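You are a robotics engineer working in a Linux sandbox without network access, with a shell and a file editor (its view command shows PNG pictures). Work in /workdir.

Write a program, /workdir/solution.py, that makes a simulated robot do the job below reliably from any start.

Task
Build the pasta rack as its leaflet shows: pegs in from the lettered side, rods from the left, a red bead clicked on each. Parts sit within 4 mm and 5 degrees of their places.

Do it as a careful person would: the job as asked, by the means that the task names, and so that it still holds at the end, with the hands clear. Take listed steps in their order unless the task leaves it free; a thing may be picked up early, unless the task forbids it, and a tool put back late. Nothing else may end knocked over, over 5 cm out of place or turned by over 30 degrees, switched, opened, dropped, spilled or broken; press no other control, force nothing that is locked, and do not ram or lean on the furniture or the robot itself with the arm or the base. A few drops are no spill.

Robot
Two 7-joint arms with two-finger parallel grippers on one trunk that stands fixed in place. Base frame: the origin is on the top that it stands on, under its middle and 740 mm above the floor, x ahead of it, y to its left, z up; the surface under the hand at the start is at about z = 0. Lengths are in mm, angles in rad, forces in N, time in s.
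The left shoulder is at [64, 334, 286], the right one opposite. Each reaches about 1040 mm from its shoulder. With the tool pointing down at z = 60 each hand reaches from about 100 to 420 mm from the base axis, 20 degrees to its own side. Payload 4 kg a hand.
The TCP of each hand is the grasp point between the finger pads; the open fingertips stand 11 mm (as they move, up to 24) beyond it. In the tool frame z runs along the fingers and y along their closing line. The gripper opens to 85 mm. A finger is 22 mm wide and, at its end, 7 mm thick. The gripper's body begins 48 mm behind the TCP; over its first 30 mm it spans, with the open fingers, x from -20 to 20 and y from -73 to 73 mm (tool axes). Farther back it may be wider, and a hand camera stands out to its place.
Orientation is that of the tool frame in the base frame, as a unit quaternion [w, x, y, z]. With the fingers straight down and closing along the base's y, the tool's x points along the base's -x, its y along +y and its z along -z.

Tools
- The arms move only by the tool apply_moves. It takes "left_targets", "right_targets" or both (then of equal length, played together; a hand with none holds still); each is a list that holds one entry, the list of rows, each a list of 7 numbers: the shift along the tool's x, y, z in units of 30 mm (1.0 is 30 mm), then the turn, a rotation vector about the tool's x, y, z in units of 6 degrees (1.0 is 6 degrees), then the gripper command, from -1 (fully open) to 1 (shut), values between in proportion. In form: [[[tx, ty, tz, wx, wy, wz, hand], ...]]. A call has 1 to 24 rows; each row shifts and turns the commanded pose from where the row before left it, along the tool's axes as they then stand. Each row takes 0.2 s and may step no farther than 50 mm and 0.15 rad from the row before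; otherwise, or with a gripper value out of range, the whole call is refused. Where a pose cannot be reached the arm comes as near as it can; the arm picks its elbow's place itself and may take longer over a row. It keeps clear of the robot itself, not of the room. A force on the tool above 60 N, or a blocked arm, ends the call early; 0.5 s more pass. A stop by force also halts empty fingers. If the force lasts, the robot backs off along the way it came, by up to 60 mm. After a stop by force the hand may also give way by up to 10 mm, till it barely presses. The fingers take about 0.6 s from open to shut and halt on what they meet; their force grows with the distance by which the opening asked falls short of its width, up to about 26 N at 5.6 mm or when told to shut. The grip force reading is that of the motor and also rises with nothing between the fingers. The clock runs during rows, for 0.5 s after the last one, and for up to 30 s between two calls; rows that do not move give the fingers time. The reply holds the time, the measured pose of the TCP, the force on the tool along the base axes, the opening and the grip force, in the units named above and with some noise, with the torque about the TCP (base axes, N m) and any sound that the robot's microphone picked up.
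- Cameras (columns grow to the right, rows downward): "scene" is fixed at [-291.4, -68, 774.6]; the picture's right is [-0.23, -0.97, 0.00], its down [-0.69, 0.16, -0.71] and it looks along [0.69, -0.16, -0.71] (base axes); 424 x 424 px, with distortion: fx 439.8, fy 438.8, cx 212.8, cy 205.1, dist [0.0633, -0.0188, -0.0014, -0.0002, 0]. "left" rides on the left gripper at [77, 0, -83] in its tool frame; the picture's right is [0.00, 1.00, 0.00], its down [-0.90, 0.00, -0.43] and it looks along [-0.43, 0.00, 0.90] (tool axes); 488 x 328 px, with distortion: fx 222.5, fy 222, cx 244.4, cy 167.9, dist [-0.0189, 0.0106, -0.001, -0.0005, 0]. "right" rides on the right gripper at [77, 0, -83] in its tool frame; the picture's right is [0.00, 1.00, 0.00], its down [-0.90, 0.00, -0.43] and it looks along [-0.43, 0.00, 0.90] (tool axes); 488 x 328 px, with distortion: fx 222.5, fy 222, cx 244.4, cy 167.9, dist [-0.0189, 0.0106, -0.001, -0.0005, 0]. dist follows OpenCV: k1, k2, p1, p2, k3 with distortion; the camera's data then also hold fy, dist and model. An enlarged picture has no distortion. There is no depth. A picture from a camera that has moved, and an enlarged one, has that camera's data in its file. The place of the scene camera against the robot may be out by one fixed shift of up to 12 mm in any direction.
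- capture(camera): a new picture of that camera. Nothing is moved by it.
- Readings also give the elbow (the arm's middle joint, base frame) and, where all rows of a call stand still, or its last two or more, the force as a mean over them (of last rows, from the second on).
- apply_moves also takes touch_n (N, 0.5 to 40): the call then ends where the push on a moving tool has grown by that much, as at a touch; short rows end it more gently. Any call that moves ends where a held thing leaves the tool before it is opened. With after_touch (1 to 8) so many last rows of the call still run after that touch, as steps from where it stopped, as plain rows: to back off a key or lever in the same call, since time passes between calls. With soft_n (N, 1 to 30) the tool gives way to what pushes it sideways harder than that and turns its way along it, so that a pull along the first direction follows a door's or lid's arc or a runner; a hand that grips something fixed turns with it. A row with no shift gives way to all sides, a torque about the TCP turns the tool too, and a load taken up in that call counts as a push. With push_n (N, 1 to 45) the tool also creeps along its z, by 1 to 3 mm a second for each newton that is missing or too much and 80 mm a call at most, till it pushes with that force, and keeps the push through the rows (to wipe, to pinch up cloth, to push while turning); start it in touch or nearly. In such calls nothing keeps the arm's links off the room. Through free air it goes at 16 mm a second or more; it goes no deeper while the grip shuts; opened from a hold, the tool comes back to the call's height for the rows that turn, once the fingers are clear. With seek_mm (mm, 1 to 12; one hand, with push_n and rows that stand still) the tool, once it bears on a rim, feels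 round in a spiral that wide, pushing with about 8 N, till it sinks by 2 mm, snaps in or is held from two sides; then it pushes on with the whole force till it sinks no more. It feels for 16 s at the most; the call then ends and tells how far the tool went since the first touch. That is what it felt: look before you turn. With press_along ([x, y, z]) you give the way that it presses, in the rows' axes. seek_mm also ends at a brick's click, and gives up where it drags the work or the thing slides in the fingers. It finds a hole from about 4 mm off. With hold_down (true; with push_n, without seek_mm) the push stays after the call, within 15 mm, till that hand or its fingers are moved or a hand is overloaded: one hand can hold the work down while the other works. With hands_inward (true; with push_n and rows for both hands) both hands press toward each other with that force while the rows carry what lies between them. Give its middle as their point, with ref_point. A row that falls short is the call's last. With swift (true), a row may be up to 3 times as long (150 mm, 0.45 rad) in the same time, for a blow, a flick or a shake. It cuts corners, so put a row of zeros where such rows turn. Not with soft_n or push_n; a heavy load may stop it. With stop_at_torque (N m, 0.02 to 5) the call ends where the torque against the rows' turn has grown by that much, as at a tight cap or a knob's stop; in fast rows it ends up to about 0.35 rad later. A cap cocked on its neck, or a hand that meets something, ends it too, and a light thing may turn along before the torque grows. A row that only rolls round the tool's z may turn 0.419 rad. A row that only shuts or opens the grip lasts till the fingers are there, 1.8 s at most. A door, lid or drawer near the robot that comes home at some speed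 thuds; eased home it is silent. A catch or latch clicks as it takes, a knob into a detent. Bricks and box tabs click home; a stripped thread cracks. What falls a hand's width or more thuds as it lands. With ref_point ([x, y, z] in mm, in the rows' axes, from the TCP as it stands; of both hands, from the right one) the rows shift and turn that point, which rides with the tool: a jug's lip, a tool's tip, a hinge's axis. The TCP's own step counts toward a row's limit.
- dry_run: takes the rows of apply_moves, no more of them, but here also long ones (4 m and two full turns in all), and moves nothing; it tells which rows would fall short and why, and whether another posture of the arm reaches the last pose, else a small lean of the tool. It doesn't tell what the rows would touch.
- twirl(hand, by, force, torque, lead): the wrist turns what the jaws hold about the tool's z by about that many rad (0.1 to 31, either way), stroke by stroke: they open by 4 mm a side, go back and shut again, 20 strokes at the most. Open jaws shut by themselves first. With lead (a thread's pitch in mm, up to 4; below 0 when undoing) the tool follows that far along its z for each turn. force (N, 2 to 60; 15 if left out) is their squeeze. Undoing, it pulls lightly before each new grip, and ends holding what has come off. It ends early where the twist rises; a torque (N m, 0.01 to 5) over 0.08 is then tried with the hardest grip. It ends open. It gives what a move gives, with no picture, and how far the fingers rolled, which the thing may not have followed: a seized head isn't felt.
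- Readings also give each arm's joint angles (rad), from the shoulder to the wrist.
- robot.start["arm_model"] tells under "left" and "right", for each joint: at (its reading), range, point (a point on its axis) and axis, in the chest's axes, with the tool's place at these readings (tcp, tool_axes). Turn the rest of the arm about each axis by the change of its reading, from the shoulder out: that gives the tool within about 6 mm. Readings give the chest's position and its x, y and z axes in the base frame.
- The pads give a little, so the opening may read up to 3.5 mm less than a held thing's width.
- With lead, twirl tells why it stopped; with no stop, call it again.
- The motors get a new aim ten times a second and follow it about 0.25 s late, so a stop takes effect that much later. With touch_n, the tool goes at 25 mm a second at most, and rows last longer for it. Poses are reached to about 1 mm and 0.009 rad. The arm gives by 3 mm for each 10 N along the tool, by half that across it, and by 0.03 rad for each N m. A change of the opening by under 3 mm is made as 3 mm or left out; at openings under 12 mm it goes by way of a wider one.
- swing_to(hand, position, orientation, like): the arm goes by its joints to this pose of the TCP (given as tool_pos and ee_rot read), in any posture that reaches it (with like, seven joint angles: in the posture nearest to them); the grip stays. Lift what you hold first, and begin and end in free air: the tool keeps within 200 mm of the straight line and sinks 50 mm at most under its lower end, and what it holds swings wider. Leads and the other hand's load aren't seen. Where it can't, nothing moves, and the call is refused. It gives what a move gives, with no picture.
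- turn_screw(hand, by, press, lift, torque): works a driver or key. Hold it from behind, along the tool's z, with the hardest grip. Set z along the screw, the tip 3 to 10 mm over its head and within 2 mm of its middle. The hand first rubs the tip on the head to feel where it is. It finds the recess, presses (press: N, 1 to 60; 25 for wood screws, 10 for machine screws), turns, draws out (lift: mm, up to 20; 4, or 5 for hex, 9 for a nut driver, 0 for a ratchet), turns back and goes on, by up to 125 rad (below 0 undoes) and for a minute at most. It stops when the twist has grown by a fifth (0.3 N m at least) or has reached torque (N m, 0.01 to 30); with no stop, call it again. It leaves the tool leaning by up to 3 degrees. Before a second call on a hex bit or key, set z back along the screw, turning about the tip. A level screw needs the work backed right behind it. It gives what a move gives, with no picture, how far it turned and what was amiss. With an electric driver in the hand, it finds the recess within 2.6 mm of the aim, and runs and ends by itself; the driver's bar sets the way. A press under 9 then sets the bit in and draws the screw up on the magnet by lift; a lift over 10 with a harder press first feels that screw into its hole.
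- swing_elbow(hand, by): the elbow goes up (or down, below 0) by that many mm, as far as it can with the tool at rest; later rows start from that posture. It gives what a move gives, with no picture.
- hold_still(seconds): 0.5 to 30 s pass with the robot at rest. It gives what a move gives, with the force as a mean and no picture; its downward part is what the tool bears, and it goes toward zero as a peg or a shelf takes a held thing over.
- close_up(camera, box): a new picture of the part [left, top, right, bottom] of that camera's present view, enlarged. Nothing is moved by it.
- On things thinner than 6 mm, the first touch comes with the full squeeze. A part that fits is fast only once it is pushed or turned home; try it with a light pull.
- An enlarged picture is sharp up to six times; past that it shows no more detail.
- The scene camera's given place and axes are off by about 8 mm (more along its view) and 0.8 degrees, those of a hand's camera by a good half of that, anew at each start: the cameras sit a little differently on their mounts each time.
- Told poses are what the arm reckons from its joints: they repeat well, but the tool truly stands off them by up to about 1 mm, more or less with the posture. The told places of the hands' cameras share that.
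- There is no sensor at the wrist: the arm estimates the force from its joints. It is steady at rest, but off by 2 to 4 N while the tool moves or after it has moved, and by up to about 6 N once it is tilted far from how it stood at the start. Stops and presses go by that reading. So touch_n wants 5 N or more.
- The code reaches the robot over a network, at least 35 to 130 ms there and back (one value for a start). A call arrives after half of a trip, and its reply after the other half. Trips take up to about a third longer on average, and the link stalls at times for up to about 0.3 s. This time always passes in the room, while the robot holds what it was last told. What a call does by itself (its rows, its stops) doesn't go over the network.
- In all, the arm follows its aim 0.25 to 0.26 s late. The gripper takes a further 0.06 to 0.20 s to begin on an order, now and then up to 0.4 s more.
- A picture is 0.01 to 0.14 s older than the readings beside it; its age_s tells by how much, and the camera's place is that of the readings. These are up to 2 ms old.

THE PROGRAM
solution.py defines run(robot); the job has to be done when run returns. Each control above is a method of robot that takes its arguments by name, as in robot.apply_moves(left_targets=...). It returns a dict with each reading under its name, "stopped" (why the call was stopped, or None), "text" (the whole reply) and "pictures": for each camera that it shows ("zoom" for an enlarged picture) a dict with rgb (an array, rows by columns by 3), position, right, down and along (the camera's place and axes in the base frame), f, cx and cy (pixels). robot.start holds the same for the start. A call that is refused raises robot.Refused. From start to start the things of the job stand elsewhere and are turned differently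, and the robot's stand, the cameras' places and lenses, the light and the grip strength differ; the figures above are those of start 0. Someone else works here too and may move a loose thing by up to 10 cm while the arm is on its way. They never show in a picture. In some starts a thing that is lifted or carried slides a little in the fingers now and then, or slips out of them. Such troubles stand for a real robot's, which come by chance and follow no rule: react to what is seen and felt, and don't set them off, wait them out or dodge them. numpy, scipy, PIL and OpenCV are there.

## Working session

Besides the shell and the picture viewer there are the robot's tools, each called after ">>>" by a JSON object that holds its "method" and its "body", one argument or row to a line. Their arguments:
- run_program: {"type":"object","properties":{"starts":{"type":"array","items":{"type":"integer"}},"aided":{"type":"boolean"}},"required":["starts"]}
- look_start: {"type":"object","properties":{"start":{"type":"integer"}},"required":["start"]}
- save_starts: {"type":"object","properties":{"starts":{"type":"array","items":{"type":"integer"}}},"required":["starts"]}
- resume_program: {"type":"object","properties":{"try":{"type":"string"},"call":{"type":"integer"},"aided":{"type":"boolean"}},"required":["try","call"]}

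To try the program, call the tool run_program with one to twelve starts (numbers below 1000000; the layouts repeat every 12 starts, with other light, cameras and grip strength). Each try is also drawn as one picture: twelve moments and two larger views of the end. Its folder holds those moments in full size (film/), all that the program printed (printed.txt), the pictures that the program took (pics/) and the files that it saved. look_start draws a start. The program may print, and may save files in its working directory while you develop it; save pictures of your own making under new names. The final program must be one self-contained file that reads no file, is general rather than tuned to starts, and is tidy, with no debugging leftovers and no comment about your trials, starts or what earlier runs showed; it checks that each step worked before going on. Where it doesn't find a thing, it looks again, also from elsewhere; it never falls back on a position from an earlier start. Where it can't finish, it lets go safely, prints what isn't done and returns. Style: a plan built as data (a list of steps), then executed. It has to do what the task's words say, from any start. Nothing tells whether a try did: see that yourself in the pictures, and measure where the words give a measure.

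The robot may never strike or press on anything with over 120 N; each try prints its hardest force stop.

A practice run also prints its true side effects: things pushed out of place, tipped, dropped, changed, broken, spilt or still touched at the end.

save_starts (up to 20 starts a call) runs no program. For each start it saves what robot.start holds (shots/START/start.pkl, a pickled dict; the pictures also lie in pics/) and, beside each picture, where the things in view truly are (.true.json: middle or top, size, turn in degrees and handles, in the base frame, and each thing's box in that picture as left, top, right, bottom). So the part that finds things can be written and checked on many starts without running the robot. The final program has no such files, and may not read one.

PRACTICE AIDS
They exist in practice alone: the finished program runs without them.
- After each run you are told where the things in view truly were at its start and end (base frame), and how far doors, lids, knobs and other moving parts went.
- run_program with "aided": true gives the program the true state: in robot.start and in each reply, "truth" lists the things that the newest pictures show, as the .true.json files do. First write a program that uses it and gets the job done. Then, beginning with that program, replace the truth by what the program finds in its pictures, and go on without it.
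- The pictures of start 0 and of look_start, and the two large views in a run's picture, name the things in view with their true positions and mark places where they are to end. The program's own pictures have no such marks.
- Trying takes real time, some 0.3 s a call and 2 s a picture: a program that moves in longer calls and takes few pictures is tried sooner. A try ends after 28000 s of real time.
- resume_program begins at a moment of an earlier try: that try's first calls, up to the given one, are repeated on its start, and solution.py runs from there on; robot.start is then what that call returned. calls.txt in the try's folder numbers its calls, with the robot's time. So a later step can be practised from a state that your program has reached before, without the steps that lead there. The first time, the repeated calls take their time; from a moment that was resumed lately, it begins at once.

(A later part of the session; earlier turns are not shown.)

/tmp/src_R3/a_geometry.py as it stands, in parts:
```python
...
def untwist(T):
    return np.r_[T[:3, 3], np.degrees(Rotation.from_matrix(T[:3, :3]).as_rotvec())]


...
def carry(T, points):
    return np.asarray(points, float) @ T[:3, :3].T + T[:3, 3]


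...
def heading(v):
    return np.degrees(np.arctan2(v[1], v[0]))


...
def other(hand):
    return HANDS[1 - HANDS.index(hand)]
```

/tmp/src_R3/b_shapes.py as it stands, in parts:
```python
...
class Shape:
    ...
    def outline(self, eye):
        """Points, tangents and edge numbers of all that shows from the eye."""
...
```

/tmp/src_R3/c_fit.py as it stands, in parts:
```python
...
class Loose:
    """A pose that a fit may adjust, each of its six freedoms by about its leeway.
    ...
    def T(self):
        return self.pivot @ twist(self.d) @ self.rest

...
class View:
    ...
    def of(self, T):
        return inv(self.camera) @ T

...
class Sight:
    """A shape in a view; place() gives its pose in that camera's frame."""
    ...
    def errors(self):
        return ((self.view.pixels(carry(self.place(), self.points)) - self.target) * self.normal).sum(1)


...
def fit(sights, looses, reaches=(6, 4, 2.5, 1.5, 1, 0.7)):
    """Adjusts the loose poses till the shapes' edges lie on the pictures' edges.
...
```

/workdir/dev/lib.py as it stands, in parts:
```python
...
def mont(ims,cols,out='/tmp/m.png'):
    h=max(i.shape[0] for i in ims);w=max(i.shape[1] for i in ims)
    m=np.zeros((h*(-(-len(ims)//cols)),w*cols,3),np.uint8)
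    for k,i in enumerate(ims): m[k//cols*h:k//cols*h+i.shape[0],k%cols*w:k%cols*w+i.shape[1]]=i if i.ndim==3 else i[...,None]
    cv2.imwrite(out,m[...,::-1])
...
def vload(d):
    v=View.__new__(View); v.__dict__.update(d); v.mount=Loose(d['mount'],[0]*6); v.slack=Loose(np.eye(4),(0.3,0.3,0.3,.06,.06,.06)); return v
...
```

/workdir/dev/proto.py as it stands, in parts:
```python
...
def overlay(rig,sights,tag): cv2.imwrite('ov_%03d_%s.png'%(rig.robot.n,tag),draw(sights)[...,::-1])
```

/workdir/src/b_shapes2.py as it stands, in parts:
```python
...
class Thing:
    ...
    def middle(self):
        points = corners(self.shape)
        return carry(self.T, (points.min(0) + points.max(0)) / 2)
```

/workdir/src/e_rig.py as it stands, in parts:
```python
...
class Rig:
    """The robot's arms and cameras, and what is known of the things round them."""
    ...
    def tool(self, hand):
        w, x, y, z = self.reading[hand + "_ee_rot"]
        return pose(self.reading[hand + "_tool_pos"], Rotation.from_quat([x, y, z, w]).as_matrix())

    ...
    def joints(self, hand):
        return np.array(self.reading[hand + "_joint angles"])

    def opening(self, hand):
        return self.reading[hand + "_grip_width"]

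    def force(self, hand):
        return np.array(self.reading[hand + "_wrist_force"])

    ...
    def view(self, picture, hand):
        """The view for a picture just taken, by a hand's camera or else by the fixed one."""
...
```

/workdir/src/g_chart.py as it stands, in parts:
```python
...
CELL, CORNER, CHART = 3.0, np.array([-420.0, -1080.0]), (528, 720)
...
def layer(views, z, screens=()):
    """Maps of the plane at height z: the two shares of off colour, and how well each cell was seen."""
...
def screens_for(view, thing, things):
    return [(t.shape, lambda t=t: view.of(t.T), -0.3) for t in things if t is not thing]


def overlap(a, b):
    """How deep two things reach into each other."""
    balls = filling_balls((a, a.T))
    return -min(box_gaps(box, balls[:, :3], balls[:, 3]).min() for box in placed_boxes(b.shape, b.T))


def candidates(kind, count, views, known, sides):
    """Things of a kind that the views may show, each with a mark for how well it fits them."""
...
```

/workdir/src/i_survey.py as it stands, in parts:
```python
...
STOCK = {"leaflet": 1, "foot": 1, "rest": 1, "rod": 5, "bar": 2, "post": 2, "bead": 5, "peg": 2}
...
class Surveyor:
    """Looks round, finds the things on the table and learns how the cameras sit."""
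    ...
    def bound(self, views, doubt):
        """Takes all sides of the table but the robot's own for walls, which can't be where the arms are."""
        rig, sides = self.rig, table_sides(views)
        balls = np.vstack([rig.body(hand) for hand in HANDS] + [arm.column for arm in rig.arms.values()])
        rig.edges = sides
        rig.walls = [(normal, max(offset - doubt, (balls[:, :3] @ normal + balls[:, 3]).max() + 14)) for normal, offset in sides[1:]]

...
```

>>> {"method": "run_program", "body": {
  "starts": [0,5,3,11]
}}

```text
start 0: the program ran to its end; ended at 66 s after 36 calls; force stops 0; side effects: none; picture: runs/032_start0/film.png
truly, at the start (base frame, mm): rack foot middle [345.0, -319.0, 27.0], turned -145.0 degrees; rack post middle [796.0, -339.0, 9.0], turned 130.0 degrees; cross bar middle [607.0, -434.0, 22.0], turned 23.0 degrees; locking peg middle [681.0, -564.0, 8.0], turned -40.0 degrees; rack post middle [765.0, -438.0, 9.0], turned 148.0 degrees; cross bar middle [889.0, -305.0, 22.0], turned -126.0 degrees; locking peg middle [768.0, -606.0, 8.0], turned -24.0 degrees; drying rod middle [123.0, -183.0, 19.0], turned 53.0 degrees; drying rod middle [151.0, -146.0, 19.0], turned 53.0 degrees; drying rod middle [179.0, -110.0, 19.0], turned 53.0 degrees; drying rod middle [207.0, -73.0, 19.0], turned 53.0 degrees; drying rod middle [234.0, -37.0, 19.0], turned 53.0 degrees; end bead middle [445.0, -444.0, 11.0], turned 88.0 degrees; end bead middle [500.0, -481.0, 11.0], turned -86.0 degrees; end bead middle [541.0, -509.0, 11.0], turned -122.0 degrees; end bead middle [390.0, -616.0, 11.0], turned 0.0 degrees
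truly, at the end (base frame, mm): rack foot middle [345.0, -319.0, 27.0], turned -145.0 degrees; rack post middle [796.0, -339.0, 9.0], turned 130.0 degrees; cross bar middle [607.0, -434.0, 22.0], turned 23.0 degrees; locking peg middle [681.0, -564.0, 8.0], turned -40.0 degrees; rack post middle [765.0, -438.0, 9.0], turned 148.0 degrees; cross bar middle [889.0, -305.0, 22.0], turned -126.0 degrees; locking peg middle [768.0, -606.0, 8.0], turned -24.0 degrees; drying rod middle [123.0, -183.0, 19.0], turned 53.0 degrees; drying rod middle [151.0, -146.0, 19.0], turned 53.0 degrees; drying rod middle [179.0, -110.0, 19.0], turned 53.0 degrees; drying rod middle [207.0, -73.0, 19.0], turned 53.0 degrees; drying rod middle [234.0, -37.0, 19.0], turned 53.0 degrees; end bead middle [445.0, -444.0, 11.0], turned 88.0 degrees; end bead middle [500.0, -481.0, 11.0], turned -86.0 degrees; end bead middle [541.0, -509.0, 11.0], turned -122.0 degrees; end bead middle [390.0, -616.0, 11.0], turned 0.0 degrees
[(-45, 1161), (45, 512), (135, 275)]
round [ 160.5 -151.5] 0.86 ('right', array([ 152.5, -150.8,  479.7])) 17.9
round [ 808.5 -367.5] 0.81 ('right', array([ 687.3, -368.5,  464.3])) 25.9
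round [ 676.5 -823.5] 0.6 ('right', array([ 617. , -718.5,  463.8])) 30.3
round [172.5 136.5] 0.47 ('left', array([164.2, 136.1, 480.3])) 37.0
round [-139.5  -55.5] 0.38 ('right', array([-146.6,  -56.1,  480.2])) 48.5
#26 peer no clear route for the left arm t=48.5 pos [207.3  94.7 385.1] F [ 0.3  0.3 -1.8] M [0.03, 0.05, 0.08] open 85.3 0.0 | None | []
#26 peer no place to rest the left arm t=48.5 pos [-187.3  -96.5  383.3] F [ 1.   1.1 -1.6] M [-0.26, 0.23, 0.08] open 85.3 0.0 | None | []
round [172.5 412.5] 0.42 None 48.5
round [-43.5 208.5] 0.4 ('left', array([ 62.7, 148. , 464.4])) 54.4
round [ 208.5 -463.5] 0.36 ('right', array([ 201.2, -464.6,  479.8])) 66.3
#36 peer no clear route for the left arm t=66.3 pos [ 89.3 131.9 356.5] F [ 1.7 -1.  -0.6] M [0.31, 0.19, 0.02] open 85.3 0.0 | None | []
#36 peer no place to rest the left arm t=66.3 pos [ 143.6 -463.6  382.4] F [3.2 1.5 0.9] M [-0.13, 0.62, 0.15] open 85.3 0.0 | None | []
round [268.5 304.5] 0.12 None 66.3
[(-135, 253), (-45, 1187), (45, 544), (135, 285)] cpu 7.667742916000001

start 5: the program ran to its end; ended at 59 s after 37 calls; force stops 0; side effects: none; picture: runs/032_start5/film.png
truly, at the start (base frame, mm): rack foot middle [284.0, 451.0, 27.0], turned 3.0 degrees; rack post middle [604.0, 25.0, 9.0], turned 52.0 degrees; cross bar middle [331.0, 246.0, 22.0], turned 20.0 degrees; locking peg middle [260.0, -4.0, 8.0], turned -124.0 degrees; rack post middle [398.0, 4.0, 9.0], turned 79.0 degrees; cross bar middle [453.0, -228.0, 22.0], turned 86.0 degrees; locking peg middle [245.0, -162.0, 8.0], turned -111.0 degrees; drying rod middle [199.0, 764.0, 19.0], turned -22.0 degrees; drying rod middle [242.0, 747.0, 19.0], turned -22.0 degrees; drying rod middle [285.0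, 730.0, 19.0], turned -22.0 degrees; drying rod middle [328.0, 713.0, 19.0], turned -22.0 degrees; drying rod middle [371.0, 697.0, 19.0], turned -22.0 degrees; end bead middle [249.0, 234.0, 11.0], turned 134.0 degrees; end bead middle [244.0, 116.0, 11.0], turned -106.0 degrees; end bead middle [198.0, 87.0, 11.0], turned -75.0 degrees; leaflet middle [577.0, 377.0, 133.0], turned -94.0 degrees
truly, at the end (base frame, mm): rack foot middle [284.0, 451.0, 27.0], turned 3.0 degrees; rack post middle [604.0, 25.0, 9.0], turned 52.0 degrees; cross bar middle [331.0, 246.0, 22.0], turned 20.0 degrees; locking peg middle [260.0, -4.0, 8.0], turned -124.0 degrees; rack post middle [398.0, 4.0, 9.0], turned 79.0 degrees; cross bar middle [453.0, -228.0, 22.0], turned 86.0 degrees; locking peg middle [245.0, -162.0, 8.0], turned -111.0 degrees; drying rod middle [199.0, 764.0, 19.0], turned -22.0 degrees; drying rod middle [242.0, 747.0, 19.0], turned -22.0 degrees; drying rod middle [285.0, 730.0, 19.0], turned -22.0 degrees; drying rod middle [328.0, 713.0, 19.0], turned -22.0 degrees; drying rod middle [371.0, 697.0, 19.0], turned -22.0 degrees; end bead middle [249.0, 234.0, 11.0], turned 134.0 degrees; end bead middle [244.0, 116.0, 11.0], turned -106.0 degrees; end bead middle [198.0, 87.0, 11.0], turned -75.0 degrees; end bead middle [148.0, -5.0, 11.0], turned -121.0 degrees
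[(-91, 413), (-1, 707), (89, 1007)]
round [124.5 820.5] 0.86 ('left', array([185.4, 716. , 463.9])) 5.9
round [ 124.5 -139.5] 0.79 ('right', array([230.6, -78.9, 464.4])) 9.0
round [ 484.5 1048.5] 0.66 ('left', array([374.2, 857.3, 425.1])) 12.7
round [ 616.5 -223.5] 0.58 ('right', array([ 495. , -222.9,  463.4])) 18.8
round [628.5 688.5] 0.53 ('left', array([522.5, 627.7, 463.8])) 22.5
round [ 76.5 220.5] 0.41 ('left', array([181.9, 282.4, 463.8])) 27.3
round [640.5 232.5] 0.38 ('left', array([518.5, 232.9, 464.2])) 31.2
round [100.5 568.5] 0.33 ('left', array([206.4, 508.4, 463.8])) 35.7
round [ 112.5 1048.5] 0.28 ('left', array([112.9, 927.4, 463.5])) 43.5
#31 peer no clear route for the right arm t=43.5 pos [ 559.3 -264.1  381.4] F [-0.1 -1.3  1.6] M [0.1, 0.03, 0.16] open 85.1 0.0 | None | []
round [  16.5 -235.5] 0.12 ('left', array([  16.4, -113.1,  463.9])) 58.9
[(-180, 54), (-90, 384), (0, 744), (90, 1080)] cpu 7.21226326

start 3: the program ran to its end; ended at 70 s after 38 calls; force stops 0; side effects: none; picture: runs/032_start3/film.png
truly, at the start (base frame, mm): rack foot middle [286.0, 207.0, 27.0], turned 19.0 degrees; rack post middle [543.0, -147.0, 9.0], turned 108.0 degrees; cross bar middle [385.0, -182.0, 22.0], turned 4.0 degrees; locking peg middle [308.0, -264.0, 8.0], turned -77.0 degrees; rack post middle [450.0, -240.0, 9.0], turned 88.0 degrees; cross bar middle [323.0, -126.0, 22.0], turned 0.0 degrees; locking peg middle [270.0, -336.0, 8.0], turned -123.0 degrees; drying rod middle [229.0, 479.0, 19.0], turned 2.0 degrees; drying rod middle [275.0, 481.0, 19.0], turned 2.0 degrees; drying rod middle [321.0, 483.0, 19.0], turned 2.0 degrees; drying rod middle [367.0, 485.0, 19.0], turned 2.0 degrees; drying rod middle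 [413.0, 487.0, 19.0], turned 2.0 degrees; end bead middle [222.0, -37.0, 11.0], turned -134.0 degrees; end bead middle [197.0, -118.0, 11.0], turned -104.0 degrees; end bead middle [276.0, -103.0, 11.0], turned -155.0 degrees; end bead middle [107.0, -162.0, 11.0], turned 143.0 degrees
truly, at the end (base frame, mm): rack foot middle [286.0, 207.0, 27.0], turned 19.0 degrees; rack post middle [543.0, -147.0, 9.0], turned 108.0 degrees; cross bar middle [385.0, -182.0, 22.0], turned 4.0 degrees; locking peg middle [308.0, -264.0, 8.0], turned -77.0 degrees; rack post middle [450.0, -240.0, 9.0], turned 88.0 degrees; cross bar middle [323.0, -126.0, 22.0], turned 0.0 degrees; locking peg middle [270.0, -336.0, 8.0], turned -123.0 degrees; drying rod middle [229.0, 479.0, 19.0], turned 2.0 degrees; drying rod middle [275.0, 481.0, 19.0], turned 2.0 degrees; drying rod middle [321.0, 483.0, 19.0], turned 2.0 degrees; drying rod middle [367.0, 485.0, 19.0], turned 2.0 degrees; drying rod middle [413.0, 487.0, 19.0], turned 2.0 degrees; end bead middle [222.0, -37.0, 11.0], turned -134.0 degrees; end bead middle [197.0, -118.0, 11.0], turned -104.0 degrees; end bead middle [276.0, -103.0, 11.0], turned -155.0 degrees; end bead middle [107.0, -162.0, 11.0], turned 143.0 degrees
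[(-89, 550), (1, 715), (91, 666)]
round [184.5 508.5] 0.88 ('left', array([176.7, 509.1, 480.3])) 17.9
round [ 160.5 -139.5] 0.85 ('right', array([ 152.6, -140.3,  479.8])) 22.2
round [ 76.5 748.5] 0.65 ('left', array([ 68.8, 748.8, 480.4])) 26.0
round [ 640.5 -415.5] 0.56 ('right', array([ 518.6, -416.6,  463.7])) 42.2
round [  76.5 -475.5] 0.49 ('right', array([ 198.5, -476.4,  464.4])) 45.8
round [604.5 760.5] 0.48 ('left', array([483. , 760.5, 464.5])) 49.5
round [664.5  88.5] 0.34 ('left', array([604.9, 194.2, 464.8])) 54.4
round [148.5 124.5] 0.29 ('left', array([255.2, 184.9, 464.4])) 58.3
round [   4.5 -247.5] 0.14 ('right', array([ 126.6, -247.9,  464.8])) 64.8
round [676.5 496.5] 0.13 ('left', array([572.6, 435.9, 464. ])) 69.5
[(-180, 51), (-90, 591), (0, 744), (90, 888)] cpu 4.517572135

start 11: the program ran to its end; ended at 70 s after 36 calls; force stops 0; side effects: none; picture: runs/032_start11/film.png
truly, at the start (base frame, mm): rack foot middle [299.0, 212.0, 27.0], turned -29.0 degrees; rack post middle [291.0, -256.0, 9.0], turned 29.0 degrees; cross bar middle [184.0, -64.0, 22.0], turned -47.0 degrees; locking peg middle [35.0, -154.0, 8.0], turned -135.0 degrees; rack post middle [168.0, -165.0, 9.0], turned 48.0 degrees; cross bar middle [98.0, -20.0, 22.0], turned -39.0 degrees; locking peg middle [18.0, -205.0, 8.0], turned -156.0 degrees; drying rod middle [477.0, 547.0, 19.0], turned -60.0 degrees; drying rod middle [500.0, 507.0, 19.0], turned -60.0 degrees; drying rod middle [523.0, 467.0, 19.0], turned -60.0 degrees; drying rod middle [546.0, 427.0, 19.0], turned -60.0 degrees; drying rod middle [568.0, 387.0, 19.0], turned -60.0 degrees; end bead middle [133.0, 135.0, 11.0], turned -154.0 degrees; end bead middle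 [43.0, 118.0, 11.0], turned 158.0 degrees; end bead middle [30.0, 173.0, 11.0], turned -134.0 degrees; end bead middle [96.0, 72.0, 11.0], turned 175.0 degrees
truly, at the end (base frame, mm): rack foot middle [299.0, 212.0, 27.0], turned -29.0 degrees; rack post middle [291.0, -256.0, 9.0], turned 29.0 degrees; cross bar middle [184.0, -64.0, 22.0], turned -47.0 degrees; locking peg middle [35.0, -154.0, 8.0], turned -135.0 degrees; rack post middle [168.0, -165.0, 9.0], turned 48.0 degrees; cross bar middle [98.0, -20.0, 22.0], turned -39.0 degrees; locking peg middle [18.0, -205.0, 8.0], turned -156.0 degrees; drying rod middle [477.0, 547.0, 19.0], turned -60.0 degrees; drying rod middle [500.0, 507.0, 19.0], turned -60.0 degrees; drying rod middle [523.0, 467.0, 19.0], turned -60.0 degrees; drying rod middle [546.0, 427.0, 19.0], turned -60.0 degrees; drying rod middle [568.0, 387.0, 19.0], turned -60.0 degrees; end bead middle [133.0, 135.0, 11.0], turned -154.0 degrees; end bead middle [43.0, 118.0, 11.0], turned 158.0 degrees; end bead middle [30.0, 173.0, 11.0], turned -134.0 degrees; end bead middle [96.0, 72.0, 11.0], turned 175.0 degrees
[(-134, 370), (-44, 542), (46, 1071)]
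round [ 172.5 -139.5] 0.88 ('right', array([ 163.9, -140.2,  479.6])) 5.8
round [-175.5 -151.5] 0.85 ('right', array([-183.3, -152.3,  480. ])) 14.3
round [820.5 340.5] 0.69 ('left', array([599.8, 340.3, 425.4])) 18.2
round [652.5 712.5] 0.68 ('left', array([591.8, 607.7, 463.9])) 22.1
round [184.5 400.5] 0.42 ('left', array([176.5, 400.3, 480.2])) 26.4
round [ 100.5 -463.5] 0.41 ('right', array([  92.8, -465.1,  480. ])) 45.1
round [-31.5 136.5] 0.3 ('left', array([-39.5, 136.1, 479.4])) 61.1
#32 peer no clear route for the right arm t=61.1 pos [ 135.3 -422.6  384.5] F [ 0.6  1.3 -0.5] M [-0.21, -0.03, -0.03] open 85.2 0.1 | None | []
round [-415.5  -91.5] 0.26 ('left', array([-353.7,   14. ,  464. ])) 70.2
[(135, 253), (-135, 387), (-45, 546), (45, 1085)] cpu 6.81332278
```

```bash
cd /workdir; cat >> src/i_survey.py <<'E'

    def pick_out(self, kinds, views, known):
        """The things of these kinds, so many of each, that fit the views best and lie clear of each other."""
        found = sorted((entry for kind, count in kinds.items() if count for entry in candidates(kind, count, views, known, self.rig.edges)),
                       key=lambda entry: -entry[0])
        chosen = []
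        for mark, thing, score, result in found:
            take = sum(t.kind == thing.kind for t in chosen) < kinds[thing.kind] and all(overlap(thing, t) < 6 for t in chosen + known) and mark > 0.9
            if take or all(overlap(thing, t) < 6 for t in chosen + known) or mark > 1.2: note("cand", thing, mark, score, (result, take))
            if take:
                chosen.append(thing)
        return chosen

    def calibrate(self, views, foot, reaches):
        """Fits the cameras' mounts and the foot's place to the views together, and tells how well each view fits."""
        loose = Loose(foot.T, (15, 15, 0.3, 0.1, 0.1, 4))
        sights = [Sight(view, foot.shape, lambda view=view: view.of(loose.T), screens_for(view, foot, self.rig.things)) for view in views]
        sights = [sight for sight in sights if len(sight.outline()[0]) > 100]
        looses = [loose, *self.rig.mounts.values()]
        fit(sights, looses, reaches)
        result = fit(sights, looses + [sight.view.slack for sight in sights], (1.5, 1, 0.7))
        foot.T = loose.T
        note("calibrated", foot, sights, self.rig.mounts, result)
        return result
E
cat > dev/notes.py <<'E'


RIG=[None]; LOG=[None]
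def log(*a):
    if LOG[0]: print(*a,file=LOG[0],flush=True)
    else: print(*a)
def say(rig,tag,hand):
    r=rig.reading
    txt=[l for l in r['text'].splitlines() if not l.startswith(('left_','right_','chest','clock','stopped')) and 'joints allow' not in l]
    log('#%d %s t=%.1f pos'%(rig.robot.n,tag,r['clock']),rig.tool(hand)[:3,3],'F',rig.force(hand),'open',rig.opening(hand),r[hand+'_grasp_force'],'|',r['stopped'],'|',txt)
def note(tag,a,b=None,c=None,r=None):
    rig=RIG[0]
    if b is None: log('#%d'%(rig.robot.n if rig else 0),tag,a)
    elif tag=='cand': log('  %s %s mid'%('+' if r[1] else '-',a.kind),a.middle.round(1),'yaw %.1f mark %.2f score %.2f sup %.2f %.2f'%(heading(a.T[:3,0] if a.T[2,2]>.9 else a.T[:3,2]),b,c,*r[0][:2]))
    elif tag=='calibrated':
        log('calibrated',untwist(a.T),'sup %.2f %.2f'%r[:2],[(s.view.hand[0],len(s.points),round(float(np.mean((np.abs(s.errors())<1.2)*(s.trust>.3))),2)) for s in b])
        for h,m in c.items(): log('   ',h,m.d,m.doubt)
    elif isinstance(b,(Sight,list)):
        if rig: overlay(rig,b if isinstance(b,list) else [b],tag+'_'+a)
        log('#%d %s %s sup %.2f %.2f n %d'%(rig.robot.n if rig else 0,tag,a,*r),c.d,'WIDE'*int(c.leeway.max()>9))
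    elif c is not None: log('#%d'%a.robot.n,tag,b,a.joints(b),'->',c,a.tool(b)[:3,3],a.arms[b].tool(c[None])[0,:3,3])
    else: say(a,tag,b)
E
cat >> dev/lib.py <<'E'
exec(open('/workdir/dev/notes.py').read())
class Stub:
    Refused=Exception; n=0
    def __init__(s,start): s.start=start
def load_views(path):
    start,dumps,reading=pickle.load(open(path,'rb')); rig=Rig(Stub(start)); rig.reading=reading; views=[]
    for d in dumps:
        v=vload(d); v.mount=rig.mounts[v.hand]; views.append(v)
    return rig,views
def chartpic(views,things,z=16):
    sh,w=layer(views,z); im=np.dstack([sh[...,1]*255,sh[...,0]*255,(w>0)*120]).astype(np.uint8); im=cv2.resize(im,None,fx=2,fy=2)
    for t in things:
        for c,h in t.shape.boxes:
            p=carry(t.T,c+h*np.array(list(itertools.product((-1,1),repeat=3))))[:,:2]
            cv2.polylines(im,[cv2.convexHull((((p-CORNER)/CELL+.5)*2)[:,::-1].astype(np.int32))],True,(0,200,0),1)
    return im[::-1,::-1]
E
cat > /tmp/t3.py <<'E'
exec(open('/workdir/dev/lib.py').read())
ims=[]
for d in sys.argv[1:]:
    print(d); t0=time.time(); rig,views=load_views(d+'/views.pkl'); S=Surveyor(rig); S.bound(views,0)
    rig.things=S.pick_out({'leaflet':1},views,[]); print(time.time()-t0)
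    foot=max(candidates('foot',1,views,rig.things,rig.edges),key=lambda e:e[0]); print(foot[0],foot[2:]); foot=foot[1]; print(time.time()-t0)
    S.calibrate(views,foot,(14,10,7,5,3,2)); print(time.time()-t0)
    rig.things=S.pick_out({'leaflet':1},views,[foot])+[foot]
    rig.things+=S.pick_out({k:STOCK[k] for k in ('rod','bar','post','bead','peg')},views,rig.things); print(time.time()-t0)
    rig.things+=S.pick_out({'rest':1},views,rig.things[:2]); print(time.time()-t0)
    ims.append(chartpic(views,rig.things))
mont([cv2.resize(i,None,fx=.62,fy=.62,interpolation=cv2.INTER_AREA) for i in ims],2)
E
python3 /tmp/t3.py runs/032_start{0,5,3,11} > /tmp/o.txt; head -90 /tmp/o.txt
```

```text
runs/032_start0
  + leaflet mid [598.7 -41.6 132.5] yaw 132.8 mark 0.98 score 0.45 sup 0.66 0.39
3.6123218536376953
1.3918211909461995 (np.float32(0.83698606), Fit(support=np.float64(0.5899976757723578), weakest=np.float64(0.5196725762982637), count=1571))
6.013574123382568
calibrated [ 344.17 -319.05   -0.01    0.01   -0.     34.99] sup 0.89 0.56 [('r', 273, 1.0), ('l', 363, 0.89), ('r', 652, 0.86), ('r', 337, 0.85), ('l', 276, 0.96), ('r', 128, 0.84), ('r', 296, 0.93)]
    left [ 1.22 -1.54  2.04 -0.17  0.32  0.06] [2.07 2.15 1.54 0.21 0.26 0.13]
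    right [-2.24 -1.27 -2.43  0.36 -0.07 -0.14] [1.02 1.16 0.6  0.15 0.1  0.06]
6.642477989196777
  + leaflet mid [598.4 -35.3 132.5] yaw 133.0 mark 0.97 score 0.44 sup 0.70 0.36
  + bead mid [ 444.  -525.3   10.5] yaw 0.0 mark 1.93 score 0.94 sup 0.98 0.98
  + bead mid [ 389.7 -616.4   10.5] yaw 0.0 mark 1.84 score 0.86 sup 0.98 0.97
  + bead mid [ 444.6 -444.1   10.5] yaw 0.0 mark 1.76 score 0.86 sup 0.93 0.89
  + bead mid [ 540.5 -509.5   10.5] yaw 0.0 mark 1.76 score 0.84 sup 0.93 0.92
  + bead mid [ 500.1 -481.6   10.5] yaw 0.0 mark 1.73 score 0.80 sup 0.94 0.92
  + post mid [ 765.  -438.1    9. ] yaw 148.3 mark 1.71 score 0.83 sup 0.92 0.84
  + post mid [ 795.7 -339.5    9. ] yaw 130.1 mark 1.68 score 0.92 sup 0.77 0.74
  + rod mid [234.4 -36.5  18.5] yaw -37.3 mark 1.59 score 0.77 sup 0.86 0.79
  + rod mid [ 122.9 -183.2   18.5] yaw -37.3 mark 1.56 score 0.74 sup 0.84 0.81
  + rod mid [206.4 -73.   18.5] yaw -37.3 mark 1.56 score 0.73 sup 0.86 0.80
  - bead mid [ 444.7 -525.    11. ] yaw 129.1 mark 1.53 score 0.93 sup 0.76 0.60
  - bead mid [ 540.3 -509.1   11. ] yaw 119.6 mark 1.51 score 0.85 sup 0.74 0.75
  + rod mid [ 150.6 -146.4   18.5] yaw -37.3 mark 1.50 score 0.71 sup 0.83 0.75
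  - bead mid [ 444.7 -525.1   11. ] yaw -51.0 mark 1.49 score 0.93 sup 0.71 0.57
  - bead mid [ 540.4 -509.3   11. ] yaw -64.7 mark 1.48 score 0.85 sup 0.73 0.70
  - bar mid [ 787.6 -338.4   21.5] yaw 40.0 mark 1.47 score 0.90 sup 0.61 0.53
  - bead mid [ 499.9 -482.2   11. ] yaw 126.7 mark 1.45 score 0.82 sup 0.72 0.69
  - bead mid [ 389.  -616.1   11. ] yaw 160.6 mark 1.44 score 0.80 sup 0.76 0.68
  - bead mid [ 499.9 -482.    11. ] yaw -51.2 mark 1.43 score 0.82 sup 0.71 0.67
  - bead mid [ 389.1 -616.1   11. ] yaw -20.1 mark 1.42 score 0.80 sup 0.74 0.68
  + rod mid [ 178.5 -109.7   18.5] yaw -37.2 mark 1.42 score 0.62 sup 0.85 0.76
  - rod mid [232.9 -35.3  18.5] yaw 142.7 mark 1.40 score 0.77 sup 0.73 0.55
  + bar mid [ 607.2 -434.3   21.5] yaw 22.9 mark 1.40 score 0.60 sup 0.81 0.79
  + bar mid [ 888.8 -305.9   21.5] yaw 53.9 mark 1.37 score 0.60 sup 0.83 0.73
  - bead mid [ 444.1 -443.9   11. ] yaw 7.9 mark 1.36 score 0.82 sup 0.66 0.57
  - bead mid [ 444.  -444.5   11. ] yaw -172.8 mark 1.34 score 0.82 sup 0.63 0.56
  - rod mid [ 121.2 -182.    18.5] yaw 142.7 mark 1.32 score 0.74 sup 0.68 0.48
  - rod mid [204.8 -71.8  18.5] yaw 142.7 mark 1.32 score 0.73 sup 0.70 0.47
  - rod mid [1060.6 -606.3   18.5] yaw 46.0 mark 1.30 score 0.64 sup 0.71 0.61
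  - rod mid [ 148.2 -144.5   18.5] yaw 142.8 mark 1.28 score 0.71 sup 0.68 0.46
  - rod mid [ 176.5 -108.2   18.5] yaw 142.8 mark 1.27 score 0.62 sup 0.73 0.58
  - bar mid [ 888.9 -307.7   14. ] yaw 53.8 mark 1.26 score 0.89 sup 0.50 0.31
  - post mid [ 903.7 -305.     9. ] yaw 143.7 mark 1.20 score 0.57 sup 0.66 0.60
  - rod mid [1060.7 -605.7   18.5] yaw -136.2 mark 1.18 score 0.64 sup 0.64 0.44
  + peg mid [ 207.  -247.1    8. ] yaw 145.0 mark 1.15 score 0.66 sup 0.52 0.47
  + peg mid [ 317.9 -101.3    8. ] yaw -38.8 mark 1.13 score 0.59 sup 0.55 0.53
  - peg mid [ 234.6 -208.8    8. ] yaw 144.2 mark 1.08 score 0.61 sup 0.48 0.46
  - peg mid [ 235.9 -209.9    8. ] yaw -38.5 mark 1.05 score 0.61 sup 0.45 0.43
  - peg mid [150.4  26.9   8. ] yaw 143.7 mark 1.04 score 0.57 sup 0.51 0.43
  - bead mid [ 755.2 -631.3   11. ] yaw 130.6 mark 1.03 score 0.61 sup 0.53 0.46
  - peg mid [ 190.1 -175.2    8. ] yaw -38.3 mark 1.02 score 0.58 sup 0.46 0.42
  - bead mid [ 755.4 -631.5   11. ] yaw -50.1 mark 1.01 score 0.61 sup 0.52 0.44
  - peg mid [ 193.3 -177.7    8. ] yaw 144.1 mark 1.00 score 0.58 sup 0.44 0.41
  - peg mid [ 161.9 -213.1    8. ] yaw -39.0 mark 0.99 score 0.58 sup 0.45 0.39
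  - rod mid [ 943.3 -724.4   18.5] yaw -135.6 mark 0.98 score 0.50 sup 0.57 0.38
  - post mid [1079.  -571.8   15. ] yaw 44.9 mark 0.96 score 0.58 sup 0.57 0.25
  - rod mid [ 946.6 -717.6   18.5] yaw 45.3 mark 0.90 score 0.50 sup 0.50 0.29
  - post mid [ 964.8 -685.9   15. ] yaw 44.9 mark 0.85 score 0.55 sup 0.47 0.20
  - bar mid [1088.7 -552.    21.5] yaw 134.9 mark 0.75 score 0.51 sup 0.31 0.17
  - bar mid [ 953.1 -696.8   21.5] yaw 141.3 mark 0.69 score 0.50 sup 0.20 0.18
  - rod mid [ 935.9 -311.     7.7] yaw -35.8 mark 0.47 score 0.23 sup 0.34 0.22
  - rod mid [ 935.9 -311.     7.7] yaw 143.3 mark 0.45 score 0.23 sup 0.31 0.20
33.361164569854736
  + rest mid [ 178.2 -107.5    7. ] yaw 142.8 mark 1.28 score 0.63 sup 0.66 0.65
36.04024839401245
runs/032_start5
  + leaflet mid [577.6 380.6 132.5] yaw 86.1 mark 0.98 score 0.47 sup 0.64 0.37
3.474607467651367
1.286361318480035 (np.float32(0.68695414), Fit(support=np.float64(0.6627625194932364), weakest=np.float64(0.53605183614054), count=1454))
6.032727479934692
calibrated [284.05 451.25  -0.1   -0.01   0.01   2.49] sup 0.92 0.61 [('r', 236, 0.99), ('l', 307, 0.97), ('l', 297, 1.0), ('l', 390, 0.79), ('l', 360, 0.96), ('l', 361, 0.94)]
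    left [-4.35  0.23  3.18 -0.09  0.25 -0.03] [1.06 1.32 0.53 0.18 0.11 0.07]
    right [ -3.68   1.08 -12.6   -0.36  -0.27  -0.4 ] [3.88 3.8  5.35 0.32 0.43 0.31]
6.6569225788116455
  - leaflet mid [579.3 377.9 132.5] yaw 86.1 mark 0.88 score 0.49 sup 0.49 0.29
  + bead mid [249.  233.4  10.5] yaw 0.0 mark 1.69 score 0.86 sup 0.84 0.80
  + bead mid [197.3  86.8  10.5] yaw 0.0 mark 1.66 score 0.71 sup 0.96 0.94
  + rod mid [370.2 696.7  18.5] yaw -111.6 mark 1.58 score 0.75 sup 0.89 0.77
  + rod mid [327.3 713.6  18.5] yaw -111.6 mark 1.50 score 0.68 sup 0.89 0.75
  + bead mid [243.4 116.   10.5] yaw 0.0 mark 1.46 score 0.67 sup 0.83 0.76
  + bead mid [113.7 -90.3  10.5] yaw 0.0 mark 1.43 score 0.71 sup 0.75 0.69
  + rod mid [284.5 730.9  18.5] yaw -111.6 mark 1.41 score 0.60 sup 0.88 0.73
  - rod mid [371.2 699.4  18.5] yaw 68.5 mark 1.40 score 0.75 sup 0.81 0.48
  + post mid [397.5   0.6   9. ] yaw 78.2 mark 1.39 score 0.83 sup 0.64 0.48
  - bead mid [248.5 233.3  11. ] yaw -7.7 mark 1.35 score 0.80 sup 0.67 0.59
  + rod mid [198.8 764.1  18.5] yaw -111.5 mark 1.34 score 0.52 sup 0.86 0.78
  - bead mid [248.2 233.2  11. ] yaw 175.8 mark 1.34 score 0.80 sup 0.65 0.58
  + rod mid [241.7 747.7  18.5] yaw -111.5 mark 1.33 score 0.53 sup 0.86 0.74
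  - rod mid [328.4 716.5  18.5] yaw 68.5 mark 1.33 score 0.68 sup 0.81 0.49
  - bead mid [292.  873.8  10.5] yaw 0.0 mark 1.32 score 0.79 sup 0.55 0.49
```

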